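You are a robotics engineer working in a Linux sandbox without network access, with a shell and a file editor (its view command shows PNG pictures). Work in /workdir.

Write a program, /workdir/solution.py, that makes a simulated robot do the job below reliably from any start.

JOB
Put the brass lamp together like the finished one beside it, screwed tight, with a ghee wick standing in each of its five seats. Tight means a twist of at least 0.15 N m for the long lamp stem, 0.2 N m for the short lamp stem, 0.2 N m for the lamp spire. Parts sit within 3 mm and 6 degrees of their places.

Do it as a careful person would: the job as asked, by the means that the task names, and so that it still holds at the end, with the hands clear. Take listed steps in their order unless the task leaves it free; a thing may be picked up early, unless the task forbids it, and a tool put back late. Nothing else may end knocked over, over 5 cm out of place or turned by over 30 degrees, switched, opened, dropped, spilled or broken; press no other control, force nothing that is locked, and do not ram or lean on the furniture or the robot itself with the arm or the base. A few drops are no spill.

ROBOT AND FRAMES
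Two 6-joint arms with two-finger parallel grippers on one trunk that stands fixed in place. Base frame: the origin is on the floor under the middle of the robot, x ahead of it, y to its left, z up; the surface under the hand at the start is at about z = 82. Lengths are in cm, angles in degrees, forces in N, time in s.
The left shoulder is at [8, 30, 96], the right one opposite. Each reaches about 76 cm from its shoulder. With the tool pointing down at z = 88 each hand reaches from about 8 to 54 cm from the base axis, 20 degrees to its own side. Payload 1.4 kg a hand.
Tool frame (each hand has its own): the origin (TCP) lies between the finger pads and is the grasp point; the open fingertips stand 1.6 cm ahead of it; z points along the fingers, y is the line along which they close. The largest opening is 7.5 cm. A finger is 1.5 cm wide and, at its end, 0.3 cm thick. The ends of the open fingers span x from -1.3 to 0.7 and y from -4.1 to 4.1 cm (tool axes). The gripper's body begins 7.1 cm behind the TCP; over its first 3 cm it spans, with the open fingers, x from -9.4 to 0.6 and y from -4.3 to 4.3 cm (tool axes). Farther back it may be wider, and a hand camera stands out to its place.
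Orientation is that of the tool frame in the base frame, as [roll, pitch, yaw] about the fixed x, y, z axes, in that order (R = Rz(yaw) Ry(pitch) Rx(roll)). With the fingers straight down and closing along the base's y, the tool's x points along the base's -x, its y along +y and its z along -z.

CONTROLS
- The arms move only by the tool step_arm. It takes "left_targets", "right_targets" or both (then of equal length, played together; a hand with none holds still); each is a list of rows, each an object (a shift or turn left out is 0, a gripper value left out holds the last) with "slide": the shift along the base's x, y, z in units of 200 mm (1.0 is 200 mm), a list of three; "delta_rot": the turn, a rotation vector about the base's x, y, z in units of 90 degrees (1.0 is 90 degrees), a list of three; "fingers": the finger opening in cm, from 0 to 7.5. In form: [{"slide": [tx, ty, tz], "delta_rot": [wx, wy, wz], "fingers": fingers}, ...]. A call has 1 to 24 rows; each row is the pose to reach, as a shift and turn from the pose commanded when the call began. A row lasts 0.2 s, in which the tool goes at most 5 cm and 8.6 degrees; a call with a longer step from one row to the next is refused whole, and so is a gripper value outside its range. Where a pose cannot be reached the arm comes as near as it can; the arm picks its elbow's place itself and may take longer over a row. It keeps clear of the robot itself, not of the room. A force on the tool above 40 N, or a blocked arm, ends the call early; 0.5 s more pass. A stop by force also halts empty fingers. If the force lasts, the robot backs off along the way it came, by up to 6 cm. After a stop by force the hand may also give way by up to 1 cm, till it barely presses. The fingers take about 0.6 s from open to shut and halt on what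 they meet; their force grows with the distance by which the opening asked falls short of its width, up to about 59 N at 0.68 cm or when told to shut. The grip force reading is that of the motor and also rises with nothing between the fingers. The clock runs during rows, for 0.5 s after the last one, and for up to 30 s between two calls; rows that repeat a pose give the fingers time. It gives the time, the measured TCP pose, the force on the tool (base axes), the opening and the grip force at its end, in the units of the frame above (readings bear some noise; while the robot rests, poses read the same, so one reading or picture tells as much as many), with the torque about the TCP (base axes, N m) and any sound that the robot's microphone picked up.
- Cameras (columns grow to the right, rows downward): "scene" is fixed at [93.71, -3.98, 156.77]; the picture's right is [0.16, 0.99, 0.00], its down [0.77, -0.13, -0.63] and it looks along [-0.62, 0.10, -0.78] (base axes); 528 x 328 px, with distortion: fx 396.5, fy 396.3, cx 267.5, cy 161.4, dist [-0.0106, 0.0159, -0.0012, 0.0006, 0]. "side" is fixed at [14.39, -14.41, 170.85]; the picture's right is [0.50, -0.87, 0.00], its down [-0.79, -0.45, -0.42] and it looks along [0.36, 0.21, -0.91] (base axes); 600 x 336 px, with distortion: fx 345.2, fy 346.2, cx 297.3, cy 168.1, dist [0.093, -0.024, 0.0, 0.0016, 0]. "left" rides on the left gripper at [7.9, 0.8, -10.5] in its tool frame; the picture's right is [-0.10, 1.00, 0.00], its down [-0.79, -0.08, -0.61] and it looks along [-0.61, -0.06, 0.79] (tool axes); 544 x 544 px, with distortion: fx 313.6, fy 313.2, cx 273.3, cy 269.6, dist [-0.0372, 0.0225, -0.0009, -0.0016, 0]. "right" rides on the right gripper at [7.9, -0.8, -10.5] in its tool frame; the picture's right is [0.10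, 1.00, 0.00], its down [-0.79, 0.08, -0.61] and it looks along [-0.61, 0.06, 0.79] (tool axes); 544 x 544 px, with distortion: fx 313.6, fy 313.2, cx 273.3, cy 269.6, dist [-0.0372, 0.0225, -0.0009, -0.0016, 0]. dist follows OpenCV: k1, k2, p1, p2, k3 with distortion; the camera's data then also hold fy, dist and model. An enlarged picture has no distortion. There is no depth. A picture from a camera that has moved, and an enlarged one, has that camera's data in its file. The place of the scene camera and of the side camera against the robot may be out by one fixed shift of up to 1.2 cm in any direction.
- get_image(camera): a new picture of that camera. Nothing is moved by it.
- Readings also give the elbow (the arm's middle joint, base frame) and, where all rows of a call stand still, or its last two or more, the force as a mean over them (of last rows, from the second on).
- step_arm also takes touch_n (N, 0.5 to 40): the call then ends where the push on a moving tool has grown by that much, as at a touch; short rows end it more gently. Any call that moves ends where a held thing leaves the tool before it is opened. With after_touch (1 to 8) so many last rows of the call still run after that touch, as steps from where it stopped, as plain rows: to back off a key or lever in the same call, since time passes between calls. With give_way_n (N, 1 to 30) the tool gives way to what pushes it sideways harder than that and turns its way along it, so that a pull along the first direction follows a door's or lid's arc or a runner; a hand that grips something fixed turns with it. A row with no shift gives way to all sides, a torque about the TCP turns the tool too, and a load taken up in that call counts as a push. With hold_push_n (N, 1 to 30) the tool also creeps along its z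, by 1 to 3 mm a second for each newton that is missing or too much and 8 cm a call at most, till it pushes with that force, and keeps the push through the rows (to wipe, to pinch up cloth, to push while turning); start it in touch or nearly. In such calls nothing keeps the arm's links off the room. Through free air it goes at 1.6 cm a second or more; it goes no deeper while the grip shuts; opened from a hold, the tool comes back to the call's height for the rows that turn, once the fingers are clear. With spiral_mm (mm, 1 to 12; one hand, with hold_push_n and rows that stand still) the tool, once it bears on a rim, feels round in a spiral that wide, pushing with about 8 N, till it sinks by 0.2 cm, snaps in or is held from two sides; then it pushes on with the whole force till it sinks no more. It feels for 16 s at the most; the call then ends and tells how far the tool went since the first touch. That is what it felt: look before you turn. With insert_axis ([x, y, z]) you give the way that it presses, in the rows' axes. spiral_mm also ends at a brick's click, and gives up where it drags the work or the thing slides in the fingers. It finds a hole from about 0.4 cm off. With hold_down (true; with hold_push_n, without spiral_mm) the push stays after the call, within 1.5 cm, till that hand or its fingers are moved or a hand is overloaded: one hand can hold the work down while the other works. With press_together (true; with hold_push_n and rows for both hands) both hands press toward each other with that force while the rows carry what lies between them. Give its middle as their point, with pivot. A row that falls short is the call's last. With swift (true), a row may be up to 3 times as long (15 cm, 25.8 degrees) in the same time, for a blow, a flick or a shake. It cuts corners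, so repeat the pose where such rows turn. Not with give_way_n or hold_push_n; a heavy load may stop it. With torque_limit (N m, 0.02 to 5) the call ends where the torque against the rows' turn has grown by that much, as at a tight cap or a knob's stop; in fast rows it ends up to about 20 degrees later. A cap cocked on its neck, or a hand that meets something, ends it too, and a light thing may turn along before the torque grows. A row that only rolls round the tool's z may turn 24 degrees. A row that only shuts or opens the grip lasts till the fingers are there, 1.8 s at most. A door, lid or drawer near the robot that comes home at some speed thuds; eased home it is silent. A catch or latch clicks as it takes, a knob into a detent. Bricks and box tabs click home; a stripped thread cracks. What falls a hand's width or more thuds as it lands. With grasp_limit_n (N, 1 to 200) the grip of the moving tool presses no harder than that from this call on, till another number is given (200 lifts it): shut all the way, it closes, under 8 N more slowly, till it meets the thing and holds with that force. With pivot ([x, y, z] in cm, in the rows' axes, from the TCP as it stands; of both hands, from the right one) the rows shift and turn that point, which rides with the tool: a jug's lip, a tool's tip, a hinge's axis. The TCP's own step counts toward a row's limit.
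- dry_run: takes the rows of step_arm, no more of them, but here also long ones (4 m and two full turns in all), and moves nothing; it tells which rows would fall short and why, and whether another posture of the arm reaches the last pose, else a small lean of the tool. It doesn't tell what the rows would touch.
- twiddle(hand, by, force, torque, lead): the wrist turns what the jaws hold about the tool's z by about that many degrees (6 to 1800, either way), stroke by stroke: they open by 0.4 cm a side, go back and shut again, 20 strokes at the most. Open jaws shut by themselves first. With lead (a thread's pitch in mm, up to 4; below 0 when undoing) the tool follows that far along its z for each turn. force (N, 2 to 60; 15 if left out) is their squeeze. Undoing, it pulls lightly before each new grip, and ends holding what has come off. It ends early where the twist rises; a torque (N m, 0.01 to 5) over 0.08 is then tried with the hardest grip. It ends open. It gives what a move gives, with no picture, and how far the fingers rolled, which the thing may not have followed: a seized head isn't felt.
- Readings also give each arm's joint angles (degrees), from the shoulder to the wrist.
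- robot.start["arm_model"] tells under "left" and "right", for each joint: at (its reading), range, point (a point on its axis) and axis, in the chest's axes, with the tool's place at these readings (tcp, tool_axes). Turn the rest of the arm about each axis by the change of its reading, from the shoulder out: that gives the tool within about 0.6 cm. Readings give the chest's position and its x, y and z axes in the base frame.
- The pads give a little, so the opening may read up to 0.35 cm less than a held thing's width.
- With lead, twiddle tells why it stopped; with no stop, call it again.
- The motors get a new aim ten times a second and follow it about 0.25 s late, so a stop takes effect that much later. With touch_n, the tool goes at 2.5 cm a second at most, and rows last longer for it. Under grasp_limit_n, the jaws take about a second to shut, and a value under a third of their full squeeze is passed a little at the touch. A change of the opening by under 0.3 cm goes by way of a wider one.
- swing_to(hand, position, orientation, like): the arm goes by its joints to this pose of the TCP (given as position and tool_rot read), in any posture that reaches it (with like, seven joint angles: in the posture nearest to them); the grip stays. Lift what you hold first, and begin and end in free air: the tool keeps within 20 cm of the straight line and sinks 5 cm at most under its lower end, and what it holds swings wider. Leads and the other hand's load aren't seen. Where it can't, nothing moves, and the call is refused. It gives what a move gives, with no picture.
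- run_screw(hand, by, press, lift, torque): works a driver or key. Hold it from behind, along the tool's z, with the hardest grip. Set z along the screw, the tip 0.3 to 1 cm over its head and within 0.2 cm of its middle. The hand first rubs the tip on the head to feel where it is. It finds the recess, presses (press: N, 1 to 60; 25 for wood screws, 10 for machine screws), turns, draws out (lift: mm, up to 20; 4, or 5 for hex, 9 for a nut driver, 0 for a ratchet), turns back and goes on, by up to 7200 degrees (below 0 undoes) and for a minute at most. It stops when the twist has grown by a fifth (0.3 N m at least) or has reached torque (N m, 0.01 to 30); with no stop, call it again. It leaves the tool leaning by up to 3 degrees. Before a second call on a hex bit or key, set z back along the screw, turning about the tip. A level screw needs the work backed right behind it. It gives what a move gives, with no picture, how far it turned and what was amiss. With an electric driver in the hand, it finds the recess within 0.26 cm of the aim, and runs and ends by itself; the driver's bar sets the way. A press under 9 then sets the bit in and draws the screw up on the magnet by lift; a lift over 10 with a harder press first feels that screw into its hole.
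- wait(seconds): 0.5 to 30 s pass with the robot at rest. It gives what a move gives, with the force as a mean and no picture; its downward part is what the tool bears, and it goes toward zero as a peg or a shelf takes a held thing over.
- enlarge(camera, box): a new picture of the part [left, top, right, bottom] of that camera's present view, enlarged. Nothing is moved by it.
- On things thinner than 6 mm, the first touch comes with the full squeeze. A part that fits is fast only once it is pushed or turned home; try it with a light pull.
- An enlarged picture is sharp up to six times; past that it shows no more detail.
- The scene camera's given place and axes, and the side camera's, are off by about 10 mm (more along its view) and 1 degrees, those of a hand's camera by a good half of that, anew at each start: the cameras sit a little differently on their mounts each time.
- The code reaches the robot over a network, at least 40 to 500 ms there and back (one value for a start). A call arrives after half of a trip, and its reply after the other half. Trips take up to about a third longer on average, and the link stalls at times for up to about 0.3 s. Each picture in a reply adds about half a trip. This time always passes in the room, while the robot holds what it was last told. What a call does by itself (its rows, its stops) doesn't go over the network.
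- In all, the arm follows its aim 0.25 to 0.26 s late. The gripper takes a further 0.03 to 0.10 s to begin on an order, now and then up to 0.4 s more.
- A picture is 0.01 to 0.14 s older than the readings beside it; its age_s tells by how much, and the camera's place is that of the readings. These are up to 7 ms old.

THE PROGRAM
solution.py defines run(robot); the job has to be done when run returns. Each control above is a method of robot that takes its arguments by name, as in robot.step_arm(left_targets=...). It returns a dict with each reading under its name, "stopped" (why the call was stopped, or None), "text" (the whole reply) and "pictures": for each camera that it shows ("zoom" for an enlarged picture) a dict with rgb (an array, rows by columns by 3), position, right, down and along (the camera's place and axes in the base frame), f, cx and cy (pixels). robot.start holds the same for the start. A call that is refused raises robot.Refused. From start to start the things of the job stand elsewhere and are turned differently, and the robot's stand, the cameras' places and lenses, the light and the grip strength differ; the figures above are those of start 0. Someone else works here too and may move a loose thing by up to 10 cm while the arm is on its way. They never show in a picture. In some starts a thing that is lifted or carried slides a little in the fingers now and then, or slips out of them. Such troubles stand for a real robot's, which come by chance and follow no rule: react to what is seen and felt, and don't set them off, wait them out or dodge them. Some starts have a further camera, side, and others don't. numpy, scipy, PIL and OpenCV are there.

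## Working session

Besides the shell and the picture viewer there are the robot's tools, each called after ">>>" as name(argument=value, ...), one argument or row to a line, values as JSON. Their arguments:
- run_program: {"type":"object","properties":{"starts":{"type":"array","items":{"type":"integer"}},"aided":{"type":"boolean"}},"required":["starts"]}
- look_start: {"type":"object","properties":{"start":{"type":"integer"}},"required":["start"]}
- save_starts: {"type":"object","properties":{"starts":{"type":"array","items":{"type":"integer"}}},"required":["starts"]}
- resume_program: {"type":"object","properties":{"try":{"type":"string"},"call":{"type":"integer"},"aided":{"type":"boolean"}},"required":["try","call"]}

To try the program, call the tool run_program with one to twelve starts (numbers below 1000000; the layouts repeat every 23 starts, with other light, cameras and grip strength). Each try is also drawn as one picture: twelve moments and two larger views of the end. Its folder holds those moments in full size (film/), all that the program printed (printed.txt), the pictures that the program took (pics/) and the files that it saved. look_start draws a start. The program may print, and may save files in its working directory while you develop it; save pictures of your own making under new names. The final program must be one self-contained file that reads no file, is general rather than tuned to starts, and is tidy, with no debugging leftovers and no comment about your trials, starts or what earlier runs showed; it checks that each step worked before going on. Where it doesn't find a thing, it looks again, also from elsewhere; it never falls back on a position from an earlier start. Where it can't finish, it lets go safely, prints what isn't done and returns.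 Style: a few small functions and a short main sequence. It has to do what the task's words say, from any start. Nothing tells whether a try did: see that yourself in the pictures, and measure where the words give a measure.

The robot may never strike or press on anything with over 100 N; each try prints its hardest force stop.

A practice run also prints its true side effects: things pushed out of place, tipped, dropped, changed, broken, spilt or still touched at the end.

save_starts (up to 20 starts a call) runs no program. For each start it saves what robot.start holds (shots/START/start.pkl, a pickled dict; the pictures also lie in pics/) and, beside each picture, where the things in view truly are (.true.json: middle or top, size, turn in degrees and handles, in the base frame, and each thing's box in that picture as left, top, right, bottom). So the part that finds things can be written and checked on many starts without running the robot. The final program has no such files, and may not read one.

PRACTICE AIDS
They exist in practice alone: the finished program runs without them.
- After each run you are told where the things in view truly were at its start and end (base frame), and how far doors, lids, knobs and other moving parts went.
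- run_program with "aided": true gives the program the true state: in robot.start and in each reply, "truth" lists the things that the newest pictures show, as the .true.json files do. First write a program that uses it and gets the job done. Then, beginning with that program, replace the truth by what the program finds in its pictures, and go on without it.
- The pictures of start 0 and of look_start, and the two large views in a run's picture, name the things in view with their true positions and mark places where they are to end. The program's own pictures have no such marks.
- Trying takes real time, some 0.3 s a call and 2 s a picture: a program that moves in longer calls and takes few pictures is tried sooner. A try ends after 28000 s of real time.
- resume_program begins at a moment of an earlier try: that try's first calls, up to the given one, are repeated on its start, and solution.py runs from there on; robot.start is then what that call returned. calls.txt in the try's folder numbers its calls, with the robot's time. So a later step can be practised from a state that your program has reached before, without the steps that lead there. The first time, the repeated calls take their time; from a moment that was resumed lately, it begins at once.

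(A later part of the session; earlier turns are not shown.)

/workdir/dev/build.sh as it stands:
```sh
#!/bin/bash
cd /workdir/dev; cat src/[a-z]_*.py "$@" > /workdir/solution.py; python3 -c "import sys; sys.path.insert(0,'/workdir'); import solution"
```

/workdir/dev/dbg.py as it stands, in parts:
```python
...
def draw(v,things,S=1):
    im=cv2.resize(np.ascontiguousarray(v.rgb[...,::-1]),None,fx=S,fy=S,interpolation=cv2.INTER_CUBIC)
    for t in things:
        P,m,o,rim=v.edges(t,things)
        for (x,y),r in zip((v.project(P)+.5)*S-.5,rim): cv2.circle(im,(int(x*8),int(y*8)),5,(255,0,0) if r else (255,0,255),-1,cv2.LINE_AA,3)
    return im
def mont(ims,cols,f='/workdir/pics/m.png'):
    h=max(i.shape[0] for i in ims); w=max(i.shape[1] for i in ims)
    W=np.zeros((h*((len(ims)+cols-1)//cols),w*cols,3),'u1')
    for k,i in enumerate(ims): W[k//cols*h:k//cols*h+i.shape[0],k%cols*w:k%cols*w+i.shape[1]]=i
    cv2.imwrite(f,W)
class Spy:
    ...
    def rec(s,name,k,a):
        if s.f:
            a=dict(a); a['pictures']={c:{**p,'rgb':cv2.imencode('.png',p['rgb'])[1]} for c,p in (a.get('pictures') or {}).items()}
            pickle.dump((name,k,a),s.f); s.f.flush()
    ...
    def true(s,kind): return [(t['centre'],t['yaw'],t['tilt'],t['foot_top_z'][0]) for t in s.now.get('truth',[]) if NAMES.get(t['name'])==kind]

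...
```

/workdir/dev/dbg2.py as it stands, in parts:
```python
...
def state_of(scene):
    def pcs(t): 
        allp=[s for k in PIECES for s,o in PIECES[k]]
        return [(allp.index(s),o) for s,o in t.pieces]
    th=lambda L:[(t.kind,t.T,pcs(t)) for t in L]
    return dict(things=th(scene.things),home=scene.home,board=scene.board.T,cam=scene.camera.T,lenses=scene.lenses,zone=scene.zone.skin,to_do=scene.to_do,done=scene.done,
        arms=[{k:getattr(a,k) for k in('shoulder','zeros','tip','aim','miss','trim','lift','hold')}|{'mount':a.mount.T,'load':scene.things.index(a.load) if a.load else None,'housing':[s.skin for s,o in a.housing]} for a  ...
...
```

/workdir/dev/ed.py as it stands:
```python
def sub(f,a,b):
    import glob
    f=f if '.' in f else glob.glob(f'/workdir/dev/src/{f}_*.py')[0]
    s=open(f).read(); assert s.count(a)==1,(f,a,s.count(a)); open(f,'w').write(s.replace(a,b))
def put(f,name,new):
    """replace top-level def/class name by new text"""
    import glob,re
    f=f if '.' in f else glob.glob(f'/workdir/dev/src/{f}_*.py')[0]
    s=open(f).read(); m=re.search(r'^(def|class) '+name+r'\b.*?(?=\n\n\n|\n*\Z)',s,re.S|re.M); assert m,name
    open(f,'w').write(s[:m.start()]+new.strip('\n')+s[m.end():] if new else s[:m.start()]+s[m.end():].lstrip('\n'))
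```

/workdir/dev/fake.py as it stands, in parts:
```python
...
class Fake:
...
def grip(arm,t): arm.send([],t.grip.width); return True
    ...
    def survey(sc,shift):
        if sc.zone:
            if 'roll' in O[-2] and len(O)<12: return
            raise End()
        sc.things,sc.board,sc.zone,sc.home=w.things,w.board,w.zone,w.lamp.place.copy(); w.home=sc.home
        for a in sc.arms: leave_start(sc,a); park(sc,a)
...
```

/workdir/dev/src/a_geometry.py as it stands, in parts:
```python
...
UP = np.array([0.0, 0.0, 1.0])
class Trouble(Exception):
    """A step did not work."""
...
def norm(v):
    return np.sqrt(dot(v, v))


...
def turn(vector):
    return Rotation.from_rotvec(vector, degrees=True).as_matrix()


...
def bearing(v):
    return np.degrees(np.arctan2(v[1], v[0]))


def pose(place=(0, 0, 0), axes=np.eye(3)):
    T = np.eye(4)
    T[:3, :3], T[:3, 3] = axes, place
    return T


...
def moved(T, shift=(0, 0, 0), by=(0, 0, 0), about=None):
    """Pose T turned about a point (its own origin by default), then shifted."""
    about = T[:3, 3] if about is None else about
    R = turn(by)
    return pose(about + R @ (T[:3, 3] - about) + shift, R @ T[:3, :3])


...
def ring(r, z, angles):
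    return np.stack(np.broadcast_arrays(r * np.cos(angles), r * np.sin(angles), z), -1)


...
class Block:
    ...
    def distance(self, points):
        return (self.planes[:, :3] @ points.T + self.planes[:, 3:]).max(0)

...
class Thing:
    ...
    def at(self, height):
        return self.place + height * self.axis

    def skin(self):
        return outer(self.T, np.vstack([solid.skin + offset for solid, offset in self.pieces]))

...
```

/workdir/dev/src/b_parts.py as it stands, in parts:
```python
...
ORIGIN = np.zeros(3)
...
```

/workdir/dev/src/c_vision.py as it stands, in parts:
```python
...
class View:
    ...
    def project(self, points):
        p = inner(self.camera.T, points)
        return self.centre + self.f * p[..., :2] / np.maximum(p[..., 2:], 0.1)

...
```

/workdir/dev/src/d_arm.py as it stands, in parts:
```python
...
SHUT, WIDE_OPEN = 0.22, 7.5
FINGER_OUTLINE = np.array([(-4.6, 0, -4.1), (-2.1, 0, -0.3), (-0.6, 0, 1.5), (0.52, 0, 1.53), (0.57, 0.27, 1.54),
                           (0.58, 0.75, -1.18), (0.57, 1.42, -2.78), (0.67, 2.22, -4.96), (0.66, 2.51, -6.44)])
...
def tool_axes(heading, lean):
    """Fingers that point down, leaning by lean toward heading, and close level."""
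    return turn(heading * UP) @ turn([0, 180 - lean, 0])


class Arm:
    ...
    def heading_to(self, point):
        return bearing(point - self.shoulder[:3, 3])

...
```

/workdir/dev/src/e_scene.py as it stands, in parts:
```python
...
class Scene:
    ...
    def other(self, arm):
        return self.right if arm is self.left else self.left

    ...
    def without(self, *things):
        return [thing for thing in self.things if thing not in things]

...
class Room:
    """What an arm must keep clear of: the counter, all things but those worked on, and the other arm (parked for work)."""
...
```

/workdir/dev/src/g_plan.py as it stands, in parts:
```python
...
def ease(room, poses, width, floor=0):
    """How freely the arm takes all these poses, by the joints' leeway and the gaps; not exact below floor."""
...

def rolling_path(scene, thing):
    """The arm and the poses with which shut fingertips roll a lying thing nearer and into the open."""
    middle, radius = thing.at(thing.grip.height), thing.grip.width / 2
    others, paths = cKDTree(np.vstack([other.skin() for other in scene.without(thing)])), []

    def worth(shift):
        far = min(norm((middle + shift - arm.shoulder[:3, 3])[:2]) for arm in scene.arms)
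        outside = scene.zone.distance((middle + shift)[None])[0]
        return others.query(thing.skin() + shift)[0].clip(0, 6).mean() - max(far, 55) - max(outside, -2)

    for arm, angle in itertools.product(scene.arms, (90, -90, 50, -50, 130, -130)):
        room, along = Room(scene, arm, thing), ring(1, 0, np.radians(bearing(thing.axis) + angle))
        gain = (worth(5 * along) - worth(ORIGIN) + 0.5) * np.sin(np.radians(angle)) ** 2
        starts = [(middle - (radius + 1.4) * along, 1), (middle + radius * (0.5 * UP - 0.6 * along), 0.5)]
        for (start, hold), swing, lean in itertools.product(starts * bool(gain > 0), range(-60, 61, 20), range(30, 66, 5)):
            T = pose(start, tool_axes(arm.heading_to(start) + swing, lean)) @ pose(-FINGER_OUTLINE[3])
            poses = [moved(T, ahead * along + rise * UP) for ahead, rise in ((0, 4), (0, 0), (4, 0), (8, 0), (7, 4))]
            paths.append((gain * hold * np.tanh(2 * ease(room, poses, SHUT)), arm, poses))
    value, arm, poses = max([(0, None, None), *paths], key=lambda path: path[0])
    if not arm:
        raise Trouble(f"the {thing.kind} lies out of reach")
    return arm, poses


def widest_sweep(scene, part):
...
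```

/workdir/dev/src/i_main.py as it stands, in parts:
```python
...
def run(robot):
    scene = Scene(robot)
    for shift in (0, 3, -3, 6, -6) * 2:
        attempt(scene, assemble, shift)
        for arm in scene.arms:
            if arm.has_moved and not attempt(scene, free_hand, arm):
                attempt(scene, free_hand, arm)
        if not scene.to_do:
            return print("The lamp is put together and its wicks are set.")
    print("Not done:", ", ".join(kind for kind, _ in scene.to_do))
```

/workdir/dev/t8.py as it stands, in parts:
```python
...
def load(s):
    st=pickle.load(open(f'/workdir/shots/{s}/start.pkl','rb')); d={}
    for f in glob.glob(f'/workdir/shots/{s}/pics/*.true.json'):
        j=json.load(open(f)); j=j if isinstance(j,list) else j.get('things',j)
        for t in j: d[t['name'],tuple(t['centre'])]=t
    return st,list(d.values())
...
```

```bash
cd /workdir/dev; cat dbg.py dbg2.py exp7.py fake.py drop.py rp.py ed.py
```

```text
# ---- development only
import pickle, time
np.set_printoptions(precision=2, suppress=True, linewidth=220)
NAMES={'lamp foot':'foot','lamp collar':'collar','oil dish':'dish','ghee wick':'wick','long lamp stem':'long stem','short lamp stem':'short stem','lamp spire':'spire','finished brass lamp':'finished lamp','lamp board':'board'}
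def truth_things(truth):
    out=[]
    for t in truth:
        if t['name'] in NAMES and t['tilt']==0:
            k=NAMES[t['name']]; T=pose([*t['centre'][:2],t['foot_top_z'][0]],turn([0,0,t['yaw']]))
            if k in('dish','finished lamp'): T=T@pose([0,.7,0],turn([0,0,-90]))
            if k=='board': T=T@pose([0,0,0],turn([0,0,90]))
            out.append(Thing(k,T))
    return out
def draw(v,things,S=1):
    im=cv2.resize(np.ascontiguousarray(v.rgb[...,::-1]),None,fx=S,fy=S,interpolation=cv2.INTER_CUBIC)
    for t in things:
        P,m,o,rim=v.edges(t,things)
        for (x,y),r in zip((v.project(P)+.5)*S-.5,rim): cv2.circle(im,(int(x*8),int(y*8)),5,(255,0,0) if r else (255,0,255),-1,cv2.LINE_AA,3)
    return im
def mont(ims,cols,f='/workdir/pics/m.png'):
    h=max(i.shape[0] for i in ims); w=max(i.shape[1] for i in ims)
    W=np.zeros((h*((len(ims)+cols-1)//cols),w*cols,3),'u1')
    for k,i in enumerate(ims): W[k//cols*h:k//cols*h+i.shape[0],k%cols*w:k%cols*w+i.shape[1]]=i
    cv2.imwrite(f,W)
class Spy:
    def __init__(s,r): s.r=r; s.start=r.start; s.Refused=r.Refused; s.n=0; s.now=dict(r.start); s.f=None if type(r).__name__=='Replay' else open('rec.pkl','wb'); s.rec('start',{},r.start)
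    def __getattr__(s,name):
        if name.startswith('__'): raise AttributeError(name)
        def f(**k):
            s.n+=1; a=getattr(s.r,name)(**k); s.now.update(a); s.rec(name,k,a)
            if a.get('stopped'): print(f'[{s.n}] STOPPED',a['stopped'])
            extra=[l for l in a.get('text','').split('\n') if not l.startswith(('left','right','time','chest','taken','stops so far','stopped')) and 'f, cx' not in l]
            if extra: print(f'[{s.n}] TEXT',extra)
            return a
        return f
    def rec(s,name,k,a):
        if s.f:
            a=dict(a); a['pictures']={c:{**p,'rgb':cv2.imencode('.png',p['rgb'])[1]} for c,p in (a.get('pictures') or {}).items()}
            pickle.dump((name,k,a),s.f); s.f.flush()
    def __getstate__(s): return {'n':s.n}
    def true(s,kind): return [(t['centre'],t['yaw'],t['tilt'],t['foot_top_z'][0]) for t in s.now.get('truth',[]) if NAMES.get(t['name'])==kind]

def load_rec(f):
    out=[]; f=open(f,'rb')
    while 1:
        try: n,k,a=pickle.load(f)
        except EOFError: return out
        for p in a['pictures'].values(): p['rgb']=cv2.imdecode(p['rgb'],1)
        out.append((n,k,a))
class End(BaseException): pass
class Replay:
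    replay=True
    class Refused(Exception): pass
    def __init__(s,run): s.log=load_rec(f'/workdir/runs/{run}/rec.pkl'); s.start=s.log[0][2]; s.i=0
    def __getattr__(s,name):
        def f(**k):
            while name!='step_arm' and s.i+1<len(s.log) and s.log[s.i+1][0]=='step_arm': s.i+=1
            if name=='step_arm' and s.i+1<len(s.log) and (s.log[s.i+1][0]!=name or set(k)!=set(s.log[s.i+1][1]) or len([*k.values()][0])==1<len([*s.log[s.i+1][1].values()][0])-2): return s.log[max(j for j in range(s.i+1) if s.log[j][0] in('start',name))][2]
            s.i+=1
            if s.i>=len(s.log) or s.log[s.i][0]!=name: raise End(f'diverged at {s.i}')
            return s.log[s.i][2]
        return f
def all_truth(log,upto=10**9):
    d={}
    for n,k,a in log[:upto]:
        for t in a.get('truth') or []:
            if t['name'] in NAMES: d[t['name'],round(t['centre'][0]/2)*(t['name']=='ghee wick'),round(t['centre'][1]/2)*(t['name']=='ghee wick')]=t
    return list(d.values())
def centre(t):
    if t.kind in('dish','finished lamp'): return outer(t.T,[0,0,1.3 if t.kind=='dish' else 13.1])
    return t.at(np.vstack([s.skin+o for s,o in t.pieces])[:,2].max()/2)
def versus(t,truth):
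    c=[u for u in truth if NAMES.get(u['name'])==t.kind]
    if not c: return np.full(3,99.),0
    f=lambda u: np.array(u['centre'])+(turn([0,0,u['yaw']])@[0,.7,0])*(t.kind in('dish','finished lamp'))
    u=min(c,key=lambda u:norm(f(u)-centre(t))); return centre(t)-f(u),t.tilt-u['tilt']

# ---- development tracing
import os, traceback
G_={'ims':[],'spy':None}
def state_of(scene):
    def pcs(t): 
        allp=[s for k in PIECES for s,o in PIECES[k]]
        return [(allp.index(s),o) for s,o in t.pieces]
    th=lambda L:[(t.kind,t.T,pcs(t)) for t in L]
    return dict(things=th(scene.things),home=scene.home,board=scene.board.T,cam=scene.camera.T,lenses=scene.lenses,zone=scene.zone.skin,to_do=scene.to_do,done=scene.done,
        arms=[{k:getattr(a,k) for k in('shoulder','zeros','tip','aim','miss','trim','lift','hold')}|{'mount':a.mount.T,'load':scene.things.index(a.load) if a.load else None,'housing':[s.skin for s,o in a.housing]} for a in scene.arms])
def restore(robot,f):
    d=pickle.load(open(f,'rb')); robot.start={**robot.start,'pictures':d['lenses']}; scene=Scene(robot)
    allp=[s for k in PIECES for s,o in PIECES[k]]; th=lambda L:[Thing(k,T,[(allp[i],o) for i,o in p]) for k,T,p in L]
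    scene.things,scene.home,scene.board.T,scene.zone=th(d['things']),d.get('home'),d['board'],Block(d['zone'])
    scene.camera.T,scene.done=d['cam'],[min(STEPS,key=lambda s:norm(np.subtract(s[1],p))) for k,p in d['done']]
    for a,s in zip(scene.arms,d['arms']):
        a.mount.T=s.pop('mount'); l=s.pop('load'); a.housing=[(Block(k),ORIGIN) for k in s.pop('housing')]; a.__dict__.update(s); a.load=None if l is None else scene.things[l]
    return scene
def P(*a):
    with open('log.txt','a') as f: print(f'[{G_["spy"].n}]',*a,file=f)
def save(scene,tag):
    n=G_['spy'].n; pickle.dump(state_of(scene),open(f'state{n}.pkl','wb')); P('STATE',tag,'t%.0f cpu%.0f real%.0f'%(G_['spy'].now['time'],time.process_time(),time.time()-G_['t0']))
def err(t):
    t=Thing('foot',t.T) if t.kind=='lamp' else t
    e,dt=versus(t,G_['spy'].now.get('truth') or []); return '' if e[0]==99 else f' e{e} dt{dt:.0f}'
_refine=refine
def refine(views,*a,**k):
    G_['views']=views; return _refine(views,*a,**k)
_look=look
def look(scene,arm,free,*a,**k):
    before={t:t.place.copy() for t in free}
    try: return _look(scene,arm,free,*a,**k)
    finally:
        vs=G_['views']; d=difference(arm.tip,np.eye(4))
        P(' look',arm.name[0],'tip %.2f %.1f'%(norm(d[0]),norm(d[1])),*[f'| {t.kind[:5]} m'+'/'.join('%.0f'%(100*match([v],t,scene.things)) for v in vs)+f' d{norm(t.place-before[t]):.2f} {t.place} tilt{t.tilt:.1f}{err(t)}' for t in free],*([f'hold{outer(arm.hold,arm.load.grip.height*UP)} trim{arm.trim+0*arm.q} sag{arm.sag(arm.q)[3]:.1f}'] if arm.load else []))
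        mont([cv2.resize(draw(v,scene.things+[scene.board]),None,fx=544/v.size[1],fy=544/v.size[1]) for v in vs],2 if len(vs)>1 else 1,f'look{G_["spy"].n:04d}.jpg')
def wrap(name,show=lambda *a,**k:'',after=lambda r,*a,**k:None):
    f=globals()[name]
    def g(*a,**k):
        s=show(*a,**k)
        if s is not None: P(name,s)
        r=f(*a,**k); s=after(r,*a,**k)
        if s is not None: P('  ->',name,s)
        return r
    globals()[name]=g
def tr(*kinds): return ' | '.join(f'{k} {G_["spy"].true(k)}' for k in kinds)
wrap('carry_out',lambda sc,m,*a:save(sc,'move') or f'{m.thing.kind} {m.arm.name} take{np.array(m.take)} leave{np.array(m.leave)} to {m.goal.place} tilt{m.goal.tilt:.0f}')
wrap('grip',lambda *a:None,lambda r,arm,t:f'w{arm.width} f{G_["spy"].now[arm.name+"_grasp_force"]} at{inner(arm.T,t.at(t.grip.height))}')
wrap('pick_up',lambda *a:None,lambda r,sc,arm,t,w:f'w{arm.width} short{arm.aim-arm.q-arm.sag(arm.q)} sag{arm.sag(arm.q)} {t.place}{err(t)}')
wrap('put_down'); wrap('fit_on',lambda sc,p,m,w:save(sc,'fit') or f'{p} {m:.2f}')
wrap('stroke',lambda *a:None,lambda r,sc,part,*a:f'{r} '+tr(part.kind,'foot'))
wrap('screw_tight',lambda sc,p:save(sc,'screw') or ''); wrap('turn_lamp'); wrap('free_hand',lambda sc,a:a.name); wrap('find_yaw',lambda sc:f'{bearing(sc.lamp.T[:,0]):.0f}',lambda r,sc:f'{bearing(sc.lamp.T[:,0]):.0f} '+tr('dish')); wrap('mount',lambda sc,k,p:save(sc,'mount') or k); wrap('set_wick',lambda sc:save(sc,'wick') or '')
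wrap('survey',after=lambda vs,sc,*a:f'{len(vs)} views lost {sc.lost} done {len(sc.done)} '+' '.join(f'\n     {t.kind[:5]} m{100*match(vs,t,sc.things):.0f} {t.place} tilt{t.tilt:.0f}{err(t)}' for t in sc.things))
def spy(robot,n=0):
    G_['spy']=Spy(robot); G_['spy'].n=n; G_['t0']=time.time(); return G_['spy']

_run=run; MAXTROUBLE=4
def attempt(scene,action,*a):
    try: action(scene,*a); return True
    except (Trouble,scene.robot.Refused) as t:
        P('TROUBLE',t,[f.name for f in traceback.extract_tb(t.__traceback__) if f.name!='g']); print(G_['spy'].n,'Trouble:',t)
        G_['nt']=G_.get('nt',0)+1
        if G_['nt']>=MAXTROUBLE: raise End()
        return False
def run(robot):
    try: _run(spy(robot))
    except End: pass
    except Exception: P(traceback.format_exc()); print(traceback.format_exc()[-300:])
    P('END t%.0f cpu%.0f real%.0f'%(G_['spy'].now['time'],time.process_time(),time.time()-G_['t0']))
# kinematic dry test of the whole sequence, no vision
import sys; sys.path.insert(0,'/workdir')
import solution as S
from solution import *
import t8, traceback
from multiprocessing import Pool
class Fake:
    class Refused(Exception): pass
    def __init__(s,st):
        s.start=st; s.t=0; s.n=0; s.T={a:pose(st[a+'_position'],Rotation.from_euler('xyz',st[a+'_tool_rot'],degrees=True).as_matrix()) for a in('left','right')}; s.w={a:7.5 for a in s.T}
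    def step_arm(s,**k):
        a='left' if 'left_targets' in k else 'right'; rows=k[a+'_targets']; T0=s.T[a]; s.n+=1; s.t+=.2*len(rows)+.8
        for r in rows:
            T=moved(T0,np.array(r['slide'])*20,np.array(r['delta_rot'])*90); d=difference(T,s.T[a])
            assert norm(d[0])<=5 and norm(d[1])<=8.6,d
            assert leeway(solve_joints(pose(-np.array([6,30*(1 if a=='left' else -1),96]))@T))>-1
            s.T[a]=T; s.w[a]=r.get('fingers',s.w[a])
        return {**s.start,'stopped':None,'text':'',a+'_grasp_force':9,a+'_position':T[:3,3],a+'_tool_rot':Rotation.from_matrix(T[:3,:3]).as_euler('xyz',degrees=True),a+'_width':s.w[a]}
def grip(arm,t): arm.send([],t.grip.width); return True
S.grip=grip; S.look=lambda *a,**k:[]; S.match=lambda *a:1; S.find_yaw=lambda sc:None
Arm.sag=lambda s,q:0*q; Arm.lag=lambda s,q:0*q
_stroke=S.stroke; _co=S.carry_out; O=[]
S.check=lambda *a:[]
def stroke(sc,part,lean,h,push,shift=np.array([.3,.5,0])):
    _stroke(sc,part,lean,h,push,shift+[.2,.3,0])
    if part.kind!='lamp': part.T[2,3]=sc.lamp.at(LEVEL[part.kind])[2]
    if len(h)!=7: O.append(f'[{"T" if push==0 else ""}{lean} {h[0]-h[-1]:.0f}]')
    return 1
def co(sc,m,*a):
    O.append(f'{m.thing.kind[:2]}{m.arm.name[0].upper()}{m.take.lean}'+(f'>{m.leave.lean}' if m.thing.lies else '')+(f'({m.take.ease:.1f})' if m.take.ease<1 else '')+(f'/{m.leave.ease:.1f}' if m.leave.ease<1 else '')+('' if a else '*')); _co(sc,m,*a)
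_roll=S.roll
def roll(sc,t):
    arm,P=S.rolling_path(sc,t); _roll(sc,t); d=unit((P[3]-P[1])[:3,3]); deep=norm(outer(P[1],FINGER_OUTLINE[3])-t.at(t.grip.height))>t.grip.width/2
    O.append(f'roll{arm.name[0]}{bearing(d):.0f}{"D" if deep else "s"}l{np.degrees(np.arccos(-P[1][2,2])):.0f}e{ease(Room(sc,arm,t),P,SHUT):.1f}'); t.T=moved(t.T,d*(6 if deep else 2.5))
S.roll=roll; S.stroke=stroke; S.carry_out=co
def one(s):
    O.clear(); w=t8.world(s); r=Fake(w.robot.start); t0=time.process_time()
    def survey(sc,shift):
        if sc.zone:
            if 'roll' in O[-2] and len(O)<12: return
            raise End()
        sc.things,sc.board,sc.zone,sc.home=w.things,w.board,w.zone,w.lamp.place.copy(); w.home=sc.home
        for a in sc.arms: leave_start(sc,a); park(sc,a)
    def attempt(sc,f,*a):
        try: f(sc,*a); return True
        except Trouble as t: O.append(f'!!{t} {[f.name for f in traceback.extract_tb(t.__traceback__)][2:]}')
    S.survey=survey; S.attempt=attempt; S.print=lambda *a:O.append('OK')
    try: S.run(r)
    except End: pass
    except Exception: O.append(traceback.format_exc())
    return f'{s}: '+' '.join(O)+f' {(w.lamp.place-w.home)[:2]} d{norm(w.lamp.place-w.all("finished lamp")[0].place):.1f} b{w.board_distance(w.lamp.place)-5.6:.1f} t{r.t:.0f} cpu{time.process_time()-t0:.0f}'
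if __name__=='__main__':
    for o in Pool(2).imap(one,[int(x) for x in sys.argv[1:]] or range(23)): print(o,flush=True)
# can the planner recover a dropped part?
import sys; sys.path.insert(0,'/workdir')
from fake import *
def scene_for(seed):
    rng=np.random.default_rng(seed); s=seed%23; s=s+(s==3); w=t8.world(s); r=Fake(w.robot.start); sc=Scene(r)
    sc.things,sc.board,sc.zone,sc.home=w.things,w.board,w.zone,w.lamp.place.copy()
    for a in sc.arms: leave_start(sc,a); park(sc,a)
    i=[0,2,4,5+rng.integers(5)][seed%4]
    for k,p in STEPS[:i]: sc.things.remove(sc.all(k)[0]); sc.book((k,p),True)
    kind,place=STEPS[i]; t=sc.all(kind)[0]; p0=t.at(2)
    while 1:
        spot=p0+rng.uniform(0,1)**1.5*(sc.lamp.place-p0)+rng.normal(0,4,3); spot[2]=sc.ground(spot)
        t.T=at_rest(t,turn(rng.uniform(0,360)*UP)@turn([0,[x for x in TILTS[kind] if x>50][-rng.integers(2)],0]),spot).T
        if spot[0]>sc.board.place[0]-20 and cKDTree(np.vstack([o.skin() for o in sc.without(t)])).query(t.skin())[0].min()>.25 and not overlaps(t,sc.without(t)): break
    return sc,t,place
def one(seed):
    O.clear(); sc,t,place=scene_for(seed); t0=time.process_time(); p=t.at(t.grip.height)
    near=min(sc.without(t),key=lambda o:cKDTree(o.skin()[:,:2]).query(p[:2])[0])
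    o=f'{seed} {t.kind} at{p[:2].round(0)} off{[round((bearing(t.axis)-a.heading_to(p)+180)%360-180) for a in sc.arms]} r{[round(norm((p-a.shoulder[:3,3])[:2])) for a in sc.arms]} near {near.kind} {cKDTree(near.skin()[:,:2]).query(p[:2])[0]:.1f} L{norm((p-sc.lamp.place)[:2]):.0f}'
    try:
        if t.kind=='wick': place=sc.to_do[0][1]; sc.lamp.T=pose(sc.lamp.place,turn((sc.left.heading_to(sc.lamp.place)+120-bearing(place))*UP))
        for k in range(4):
            try: S.bring(sc,t,resting_place(t.kind,np.array(place)),.5); res='OK'; break
            except Trouble as e:
                if k==3 or 'gripped' not in str(e): raise
    except Trouble as e: res='FAIL '+str(e)[-24:]
    return f'{res} {o} '+' '.join(O)+f' cpu{time.process_time()-t0:.0f}'
if __name__=='__main__':
    for o in Pool(2).imap(one,[int(x) for x in sys.argv[1:]] or range(80)): print(o,flush=True)

import sys; sys.path.insert(0,'/workdir')
import solution as S
from solution import *
os.makedirs('/tmp/rp',exist_ok=True); os.chdir('/tmp/rp'); open('log.txt','w')
def at(run,state,call=None):
    call=state if call is None else call
    r=Replay(run); r.i=call
    for n,k,a in r.log[:call+1]: r.start={**r.start,**a} if state is not None else r.start
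    r=spy(r,call); sc=restore(r,f'/workdir/runs/{run}/state{state}.pkl') if state is not None else Scene(r)
    for a in sc.arms: a.has_moved=state is not None
    return sc
def sub(f,a,b):
    import glob
    f=f if '.' in f else glob.glob(f'/workdir/dev/src/{f}_*.py')[0]
    s=open(f).read(); assert s.count(a)==1,(f,a,s.count(a)); open(f,'w').write(s.replace(a,b))
def put(f,name,new):
    """replace top-level def/class name by new text"""
    import glob,re
    f=f if '.' in f else glob.glob(f'/workdir/dev/src/{f}_*.py')[0]
    s=open(f).read(); m=re.search(r'^(def|class) '+name+r'\b.*?(?=\n\n\n|\n*\Z)',s,re.S|re.M); assert m,name
    open(f,'w').write(s[:m.start()]+new.strip('\n')+s[m.end():] if new else s[:m.start()]+s[m.end():].lstrip('\n'))
```

```bash
cd /workdir/dev; cat t8.py | head -40; cat t22.py; ls /workdir/shots/3 /workdir/shots/3/pics; python3 - <<'E'
import json
for t in json.load(open('/workdir/shots/3/pics/000_scene.true.json')): print(t if isinstance(t,str) else {k:t[k] for k in t if k!='box'})
E
```

```text
import sys; sys.path.insert(0,'/workdir')
from solution import *
import json,glob
from multiprocessing import Pool
def load(s):
    st=pickle.load(open(f'/workdir/shots/{s}/start.pkl','rb')); d={}
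    for f in glob.glob(f'/workdir/shots/{s}/pics/*.true.json'):
        j=json.load(open(f)); j=j if isinstance(j,list) else j.get('things',j)
        for t in j: d[t['name'],tuple(t['centre'])]=t
    return st,list(d.values())
class R: pass
def world(s):
    r=R(); r.start,truth=load(s); sc=Scene(r); th=truth_things(truth)
    for t in truth:
        if t['name'] in NAMES and t['tilt']>0:
            p=np.array([*t['centre'][:2],82.]); th.append(at_rest(Thing(NAMES[t['name']],pose()),turn((t['yaw']-90)*UP)@turn([0,t['tilt'],0]),p))
    sc.things=[t for t in th if t.kind!='board']; sc.board=([t for t in th if t.kind=='board']+[Thing('board',pose([41.5,-1,82]))])[0]
    sc.all('foot')[0].kind='lamp'
    pts=np.vstack([t.place for t in sc.things]+[sc.board.skin()])[:,:2]
    sc.zone=Block([(x,y,z) for x,y in pts for z in (0,200)])
    for a in sc.arms: a.q=a.joints_for(reach_pose(a,15*a.side,20,101,-65*a.side,28))
    return sc
def one(s):
    sc=world(s); t0=time.time(); o=f'{s}: r{norm((sc.lamp.place-sc.left.shoulder[:3,3])[:2]):.0f} d{norm(sc.lamp.place-sc.all("finished lamp")[0].place):.0f} '
    def bring(th,place,rise):
        nonlocal o
        goal=th.placed(sc.lamp.T@pose(place)); o+='| '+th.kind[:2]+' '
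        for k in range(4):
            m=next_move(sc,th,goal,rise)
            if not m.ease: o+='FAIL '; break
            o+=f'{m.arm.name[0].upper()}{m.take.lean}'+(f'>{m.leave.lean}' if th.lies else '')+(f'({m.take.ease:.1f})' if m.take.ease<1 else '')+' '; th.T=m.goal.T
            if m.goal is goal: break
        th.T=goal.T
        if th.kind in PUSH:
            try: l,h=widest_sweep(sc,th); o+=f'[{l} {h[0]-h[-1]:.0f}]'
            except Trouble: o+='[NONE]'
        sc.things.remove(th); sc.lamp.pieces=sc.lamp.pieces+pieces_at(th.kind,place)
    for k in list(LEVEL)[1:]:
        loose=[t for t in sc.things if t.kind in GRIP]
        for th in loose:
import sys; sys.path.insert(0,'/workdir')
from fake import *
w=t8.world(0); sc=Scene(Fake(w.robot.start)); sc.board=Thing('board',pose([200,200,82])); arm=sc.left
def rng(ws):
    s=sorted(round(w.slant) for w in ws if w.ease>.3); a=[x for x in s if x<0]; b=[x for x in s if x>=0]
    return ' '.join(f'{x[0]}..{x[-1]}' for x in (a,b) if x)
for kind,tilt in (('short stem',84),('wick',117)):
  print(kind)
  for r in (20,26,32,38,44,50,56,62):
    spot=np.array([6+r,30,82.]); t=Thing(kind,pose(spot))
    print(r,'up',rng(ways_to_hold(sc,arm,t,range(-72,72,4))).ljust(16),*[f'|{off}: '+rng(ways_to_hold(sc,arm,at_rest(t,turn(off*UP)@turn([0,tilt,0]),spot),range(-64,64,4))).ljust(17) for off in (0,30,60,90,120,150,180)])
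/workdir/shots/3:
pics
start.pkl

/workdir/shots/3/pics:
000_left.json
000_left.png
000_left.true.json
000_right.json
000_right.png
000_right.true.json
000_scene.json
000_scene.png
000_scene.true.json
000_side.json
000_side.png
000_side.true.json
time_s
things
```

```bash
cd /workdir; python3 - <<'E'
import cv2
im=cv2.imread('/workdir/shots/3/pics/000_scene.png'); cv2.imwrite('/workdir/pics/m.png',cv2.resize(im,None,fx=2.4,fy=2.4,interpolation=cv2.INTER_CUBIC))
E
```

```text
(no output)
```

View /workdir/pics/m.png

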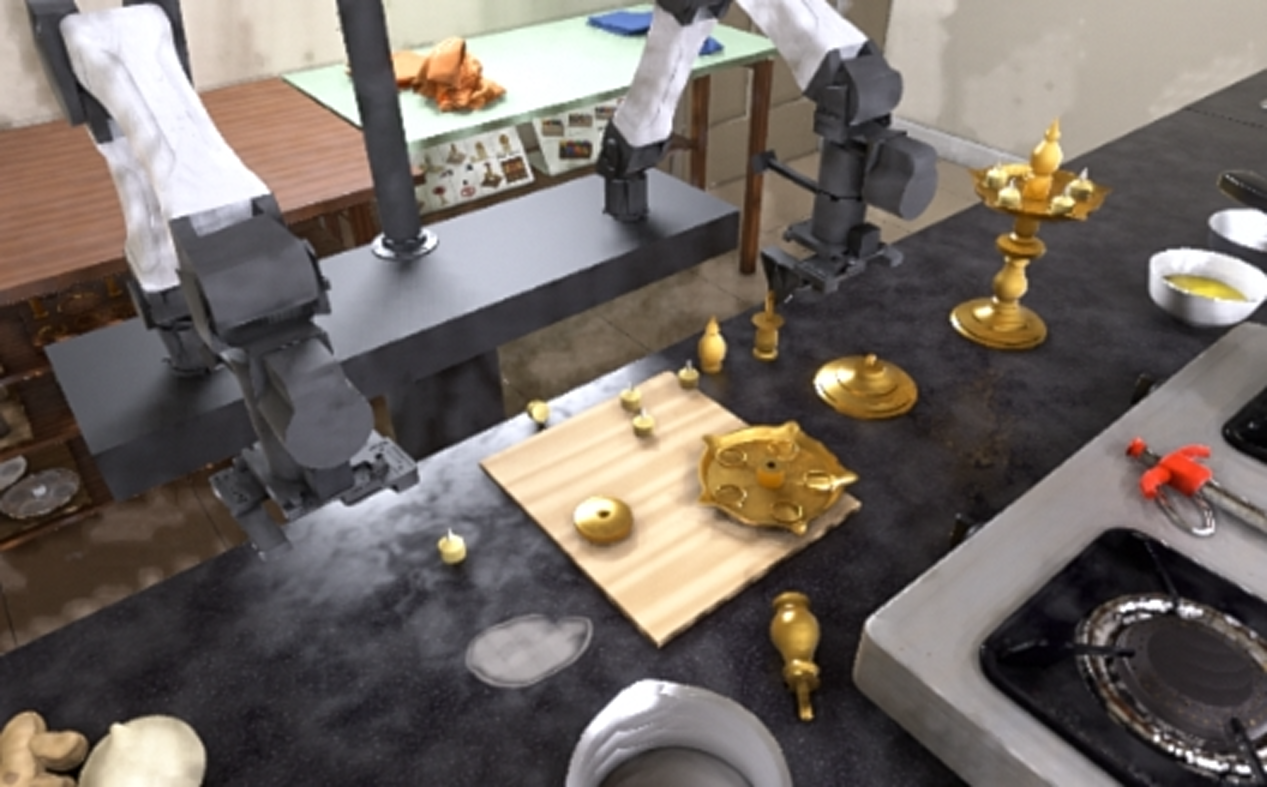

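```bash
cd /workdir/dev; python3 - <<'E'
from ed import *
put('g','rolling_path','''
def rolling_path(scene, thing):
    """The arm and the poses with which shut fingertips roll a lying thing nearer and into the open."""
    middle, radius = thing.at(thing.grip.height), thing.grip.width / 2
    others, best = cKDTree(np.vstack([other.skin() for other in scene.without(thing)])), (0, None, None)

    def worth(shift):
        far = min(norm((middle + shift - arm.shoulder[:3, 3])[:2]) for arm in scene.arms)
        outside = scene.zone.distance((middle + shift)[None])[0]
        return others.query(thing.skin() + shift)[0].clip(0, 6).mean() - max(far, 55) - max(outside, -2)

    for arm, angle in itertools.product(scene.arms, (90, -90, 50, -50, 130, -130)):
        room, along = Room(scene, arm, thing), ring(1, 0, np.radians(bearing(thing.axis) + angle))
        gain = (worth(5 * along) - worth(ORIGIN) + 0.5) * np.sin(np.radians(angle)) ** 2
        starts = [(middle - (radius + 1.4) * along, gain), (middle + radius * (0.6 * UP - 0.7 * along), gain / 3)]
        for (start, value), swing, lean, spin in itertools.product(starts, range(-60, 61, 20), range(30, 61, 5), (0, 90, -90)):
            if (value := value * np.cos(np.radians(lean + abs(spin) / 9))) > best[0]:
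                T = pose(start, tool_axes(arm.heading_to(start) + swing, lean) @ turn(spin * UP)) @ pose(-FINGER_OUTLINE[3])
                poses = [moved(T, ahead * along + rise * UP) for ahead, rise in ((0, 4), (0, 0), (4, 0), (8, 0), (7, 4))]
                best = max(best, (value * np.tanh(2 * ease(room, poses, SHUT)), arm, poses), key=lambda path: path[0])
    if not best[1]:
        raise Trouble(f"the {thing.kind} lies out of reach")
    return best[1:]
''')
sub('fake.py',"if 'roll' in O[-2] and len(O)<12: return","if len(O)>1 and 'roll' in O[-2] and len(O)<12: return")
sub('i','(0, 3, -3, 6, -6) * 2','(0, 3, -3, 6, -6) * 3')
E
./build.sh dbg.py; OMP_NUM_THREADS=1 python3 fake.py 3 12; ls /workdir/runs | tr '\n' ' '
```

```text
3: rollr-136Dl60e0.8 !!the long stem could not be gripped where it was ['mount', 'bring'] rollr-136Dl45e1.3 !!the long stem could not be gripped where it was ['mount', 'bring'] loR44>4(0.2)/0.2* loR44>-44/0.9* loL36 [40 68] coL40 shL36 [40 120] diL40 spL48 [56 120] wiL52/0.6 [T48 68] wiL40/0.6 wiL48 wiL52 wiL-32>56(0.9)* wiL52/0.6 OK [-0.06  0.47] d22.8 b10.4 t470 cpu25
12: spL36* loR-36>52(0.6)* loL36 [40 120] coL40(0.7) shL36 [40 120] diL36 spL40 [40 120] wiL40/0.6 [T40 82] wiL56/0.6 wiL44 wiL48 wiL44>-48* wiL48/0.6 OK [0.07 0.47] d21.8 b5.9 t412 cpu21
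002_start1 004_start6 005_start6 006_start0 006_start13 007_start14 007_start36 008_start14 009_start14 010_start14 011_start14 012_start14 013_start24 013_start26 013_start27 013_start28 013_start29 013_start32 013_start35 013_start39 013_start40 013_start42 013_start44 013_start45 014_start20 015_start20 016_start20 017_start43 017_start47 017_start68 018_start50 018_start59 018_start67 019_start52 019_start53 019_start55 019_start58 019_start63 019_start73 020_start52 020_start55 020_start63 020_start73 020_start81 020_start82 020_start85 020_start91 021_start100 021_start103 021_start106 021_start107 021_start110 021_start92 021_start93 021_start94 022_start0 
```

```bash
cd /workdir/dev; cat t15.sh t15.py rl.py lg.sh tc.py; ./lg.sh 021_start94 277 330 | cut -c1-200
```

```text
export OMP_NUM_THREADS=1
python3 t15.py 0 > /tmp/a0 & python3 t15.py 1 > /tmp/a1; wait; cat /tmp/a0 /tmp/a1 | sort > /tmp/t15_$1
python3 - <<F
import re,numpy as np,collections
R=collections.defaultdict(list)
for l in open('/tmp/t15_$1'):
    m=re.match(r'\S+ \d+ (.*) \[(.*)\]',l)
    if m: R[m[1]].append(np.array(m[2].split(),float))
    else: print(l.strip())
for k,v in R.items(): v=np.array(v); print(k,len(v),'mean',v.mean(0).round(2),'sd',v.std(0).round(2),'max',abs(v).max(0).round(2))
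F
# pick-up accuracy: predicted hold against the hold found later from three views
import sys; sys.path.insert(0,'/workdir/dev')
from rl import *
import glob
R=collections.defaultdict(list)
for d in sorted(glob.glob('/workdir/runs/01[789]_*'))[int(sys.argv[1])::2]:
    run=d.split('/')[-1]; txt=open(d+'/log.txt').read().split('\n')
    if len(txt)<40: continue
    log=load_rec(d+'/rec.pkl'); S.load_rec=lambda f:log
    for n,l in states(run,'move'):
        kind=re.search(r'carry_out (.*) (left|right) take',l)[1]
        later=[x for x in txt if x.startswith('[') and int(x[1:x.index(']')])>n]
        hs=[x for x in later if 'hold[' in x][:2]; lk=[x for x in later if ' look ' in x]
        if len(hs)<2 or '/' not in hs[0] or int(hs[1][1:hs[1].index(']')])>n+40: continue
        h=np.mean([np.array(re.search(r'hold\[(.*?)\]',x)[1].split(),float) for x in hs],0)
        p0=np.array(re.search(r' d[0-9.]+ \[(.*?)\]',lk[0])[1].split(),float)
        try:
          for sc,arm in looks(run,n,3):
            t=min(sc.all(kind),key=lambda t:norm(t.place-p0))
            S.look(sc,arm,{t:S.slack(t,.3)+ (S.NEAR if hasattr(S,'NEAR') else 0)})
        except Exception as e: print(run,n,kind,repr(e)); continue
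        r=sc.robot.r; i=r.i
        while 'grasp_limit_n' not in log[i][1]: i+=1
        arm.note(log[i][2]); e=inner(arm.T,t.at(t.grip.height))-h
        print(run,n,kind,e,'tip%.2f'%norm(arm.tip[:3,3]),'z%.2f'%(t.place[2]-sc.ground(t.place)),flush=True)
# replay only the looks that follow a saved state
from rp import *
import re
def looks(run,state,n=99):
    """yields (scene, arm, has close-ups) before each recorded look"""
    sc=at(run,state); sp=sc.robot; r=sp.r
    while n and r.i+1<len(r.log):
        name,k,a=r.log[r.i+1]
        if name=='step_arm':
            r.i+=1; sp.now.update(a)
            for arm in sc.arms:
                if arm.name+'_targets' in k:
                    if arm.load and k[arm.name+'_targets'][0].get('fingers',0)>0.3: return
                    arm.note(a)
        elif name=='get_image':
            sp.n=r.i; n-=1; i=r.i
            yield sc,sc.left if k['camera']=='left' else sc.right
            r.i=max(r.i,i+1)
        else: r.i+=1
def states(run,tag):
    L=open(f'/workdir/runs/{run}/log.txt').read().split('\n')
    return [(int(l[1:l.index(']')]),L[i+1]) for i,l in enumerate(L) if 'STATE '+tag in l]
#!/bin/bash
# lg.sh run from to
awk -v a=$2 -v b=$3 'match($0,/^\[[0-9]+\]/){n=substr($0,2,RLENGTH-2)+0} n>=a&&n<=b' /workdir/runs/$1/log.txt | sed -E 's/\| lamp m([0-9\/]+) d[0-9.]+ (\[[^]]*\]) tilt[0-9.]+( e\[[^]]*\])?( dt-?[0-9]+)?/| L m\1 \2\3/; s/look (.) tip [0-9.]+ [0-9.]+ /\1/; s/ trim\[.*//; s/ +/ /g' | cut -c1-${4:-190}
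# tc.py run a b kind [minz]: calls with truth
import sys,pickle
run,a,b=sys.argv[1],int(sys.argv[2]),int(sys.argv[3]); kinds=sys.argv[4].split(','); zmin=float(sys.argv[5]) if len(sys.argv)>5 else 0
f=open(f'/workdir/runs/{run}/rec.pkl','rb')
for i in range(b+1):
    try: n,k,r=pickle.load(f)
    except EOFError: break
    if i<a or n!='step_arm': continue
    h='left' if 'left_targets' in k else 'right'; rows=k[h+'_targets']
    print(i,h[0],len(rows),rows[0].get('fingers',''),'to',[round(20*x,1) for x in rows[-1]['slide']],r[h+'_position'],'w',r[h+'_width'],r[h+'_grasp_force'],'F',r[h+'_contact_force'],'M',r[h+'_moment'][2],*[f"{t['centre']}t{t['tilt']}" for t in r.get('truth') or [] if any(x in t['name'] for x in kinds) and t['centre'][2]>zmin],'STOP' if r['stopped'] else '')
[277] -> pick_up w3.45 short[ 0.14 -0.94 -1. 0.6 -0.1 0.17] sag[-0. -0.71 -0.49 -0.98 0.15 -0.02] [44.81 -5.59 85.24] e[ 0.99 -0.28 0.24] dt0
[277] STATE fit t562 cpu183 real1072
[277] fit_on [ 0. 0. 12.34] 0.56
[279] TROUBLE the left arm was stopped: stopped in row 10 (left hand): the held thing left the tool; the commanded pose is now the measured one ['attempt', 'assemble', 'mount', 'bring', 'car
[279] free_hand left
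[285] free_hand right
[285] survey 
[318] -> survey 11 views lost ['short stem'] done 2 
 dish m58 [55.52 -1.33 82.9 ] tilt0 e[ 1.05 -0.14 -0. ] dt0 
 lamp m73 [38.53 19.1 82. ] tilt0 e[ 0.63 -0.4 0. ] dt0 
 finis m66 [44.85 44.12 82. ] tilt0 e[ 0.02 -0.16 -0. ] dt0 
 spire m83 [45.07 2.81 82.9 ] tilt0 e[ 0.97 -0.29 0. ] dt0 
 wick m83 [ 53.6 -24.71 82. ] tilt0 e[ 1.5 -0.21 0.01] dt0 
 wick m73 [39.06 4.89 82.9 ] tilt0 e[ 0.86 -0.41 0.01] dt0 
 wick m60 [ 39.86 -11.24 82.9 ] tilt0 e[ 1.16 -0.44 0.01] dt0 
 wick m56 [37.77 -6.23 82.9 ] tilt0 e[ 1.07 -0.53 0.01] dt0 
 wick m55 [38.99 -0.12 82.9 ] tilt0 e[ 0.99 -0.42 0.01] dt0
[318] TROUBLE the short stem was not found ['attempt', 'assemble']
[318] free_hand left
[318] free_hand right
[318] survey 
```

```bash
cd /workdir/dev; ./build.sh dbg.py dbg2.py exp7.py; cat > t23.py <<'E'
from rp import *
sc=at('021_start94',277,285)
ld=sc.left.load; sc.left.load=None; sc.things.remove(ld)
vs=S.survey(sc,3)
print(sc.lost,len(vs))
for v in vs: v.fields={}
pickle.dump((state_of(sc),[(v.rgb,v.f,v.centre,v.camera.T,[(l.kind,l.T,[(s.skin,o) for s,o in l.pieces]) for l in v.links]) for v in vs]),open('/tmp/s94.pkl','wb'))
p=np.array([34.9,-3.5,83.8]); ims=[]
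for v in vs:
    x,y=v.project(p); s=9*v.f/norm(p-v.eye)
    M=np.array([[150/s,0,150-x*150/s],[0,150/s,150-y*150/s]]); ims.append(cv2.warpAffine(draw(v,sc.things),M,(300,300)))
mont(ims,4)
E
OMP_NUM_THREADS=1 python3 t23.py
```

```text
Traceback (most recent call last):
  File "/workdir/dev/t23.py", line 4, in <module>
    vs=S.survey(sc,3)
  File "/workdir/solution.py", line 1776, in g
    r=f(*a,**k); s=after(r,*a,**k)
  File "/workdir/solution.py", line 1099, in survey
    tours = {arm: look_around(scene, arm, overview, shift) for arm in scene.arms}
                  ~~~~~~~~~~~^^^^^^^^^^^^^^^^^^^^^^^^^^^^^
  File "/workdir/solution.py", line 1072, in look_around
    if locate(scene, view := scene.hand_view(arm), spread(1.3, 3, spin=3)):
                             ~~~~~~~~~~~~~~~^^^^^
  File "/workdir/solution.py", line 745, in hand_view
    picture, arm.tip = self.robot.get_image(camera=arm.name)["pictures"][arm.name], np.eye(4)
                       ~~~~~~~~~~~~~~~~~~~~~~~~~~~~~~~~~~~~~~~~~~~~~~~~~^^^^^^^^^^
KeyError: 'right'
```

View /workdir/pics/m.png

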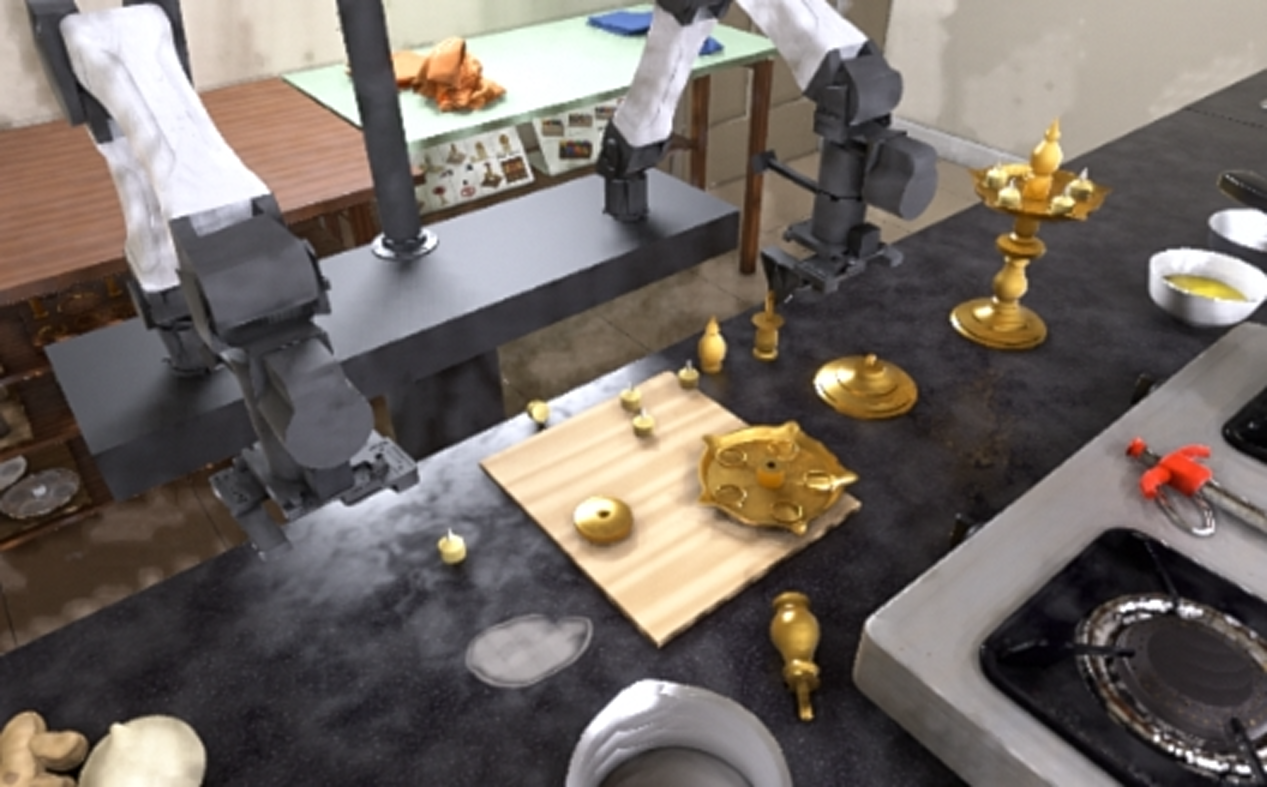

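```bash
cd /workdir/dev; python3 - <<'E'
import pickle
f=open('/workdir/runs/021_start94/rec.pkl','rb')
for i in range(320):
    n,k,r=pickle.load(f)
    if i>=278: print(i,n,k.get('camera',[*k][0]),r.get('left_position',''),r.get('right_position',''))
E
grep -n TROUBLE /workdir/runs/021_start94/log.txt | cut -c1-150
```

```text
278 step_arm left_targets [38.42, 1.01, 101.77] [27.35, -26.53, 104.6]
279 step_arm left_targets [38.4, 0.98, 101.78] [27.35, -26.53, 104.6]
280 step_arm left_targets [38.41, 0.97, 101.78] [27.35, -26.53, 104.6]
281 step_arm left_targets [38.41, 0.97, 101.79] [27.35, -26.53, 104.6]
282 step_arm left_targets [38.37, 0.9, 101.81] [27.35, -26.53, 104.6]
283 step_arm left_targets [34.72, 2.52, 112.16] [27.35, -26.52, 104.6]
284 step_arm left_targets [26.19, 25.38, 103.92] [27.35, -26.53, 104.6]
285 step_arm left_targets [26.32, 25.12, 103.96] [27.35, -26.53, 104.6]
286 enlarge scene  
287 enlarge scene  
288 enlarge scene  
289 enlarge scene  
290 enlarge scene  
291 enlarge scene  
292 enlarge scene  
293 enlarge scene  
294 enlarge scene  
295 step_arm left_targets [25.78, 13.63, 100.97] [27.35, -26.53, 104.6]
296 get_image left  
297 step_arm left_targets [28.45, 23.99, 101.68] [27.35, -26.53, 104.6]
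298 get_image left  
299 step_arm left_targets [23.89, 14.62, 97.57] [27.35, -26.53, 104.6]
300 get_image left  
301 step_arm left_targets [16.39, 10.73, 98.63] [27.35, -26.53, 104.6]
302 get_image left  
303 step_arm left_targets [23.39, 21.2, 100.06] [27.35, -26.53, 104.6]
304 get_image left  
305 step_arm left_targets [25.83, 25.24, 103.9] [27.35, -26.53, 104.6]
306 step_arm left_targets [25.97, 24.95, 104.05] [27.35, -26.53, 104.6]
307 step_arm right_targets [25.96, 24.95, 104.04] [26.6, -13.54, 100.99]
308 get_image right  
309 step_arm right_targets [25.95, 24.94, 104.03] [29.2, -23.84, 101.98]
310 get_image right  
311 step_arm right_targets [25.94, 24.93, 104.02] [26.12, -13.83, 98.16]
312 get_image right  
313 step_arm right_targets [25.94, 24.93, 104.01] [17.56, -9.1, 99.01]
314 get_image right  
315 step_arm right_targets [25.93, 24.92, 104.0] [25.93, -20.6, 100.09]
316 get_image right  
317 step_arm right_targets [25.93, 24.93, 103.98] [27.21, -26.48, 104.62]
318 step_arm right_targets [25.93, 24.93, 103.98] [27.21, -26.46, 104.62]
319 enlarge scene  
88:[185] TROUBLE the right arm was stopped: stopped in row 4 (right hand): the held thing left the tool; the commanded pose is now the measured one ['
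132:[279] TROUBLE the left arm was stopped: stopped in row 10 (left hand): the held thing left the tool; the commanded pose is now the measured one ['
146:[318] TROUBLE the short stem was not found ['attempt', 'assemble']
160:[349] TROUBLE the short stem was not found ['attempt', 'assemble']
```

```bash
cd /workdir/dev; sed -i 's/S.survey(sc,3)/S.survey(sc,-3)/' t23.py; OMP_NUM_THREADS=1 python3 t23.py
```

```text
['short stem'] 11
```

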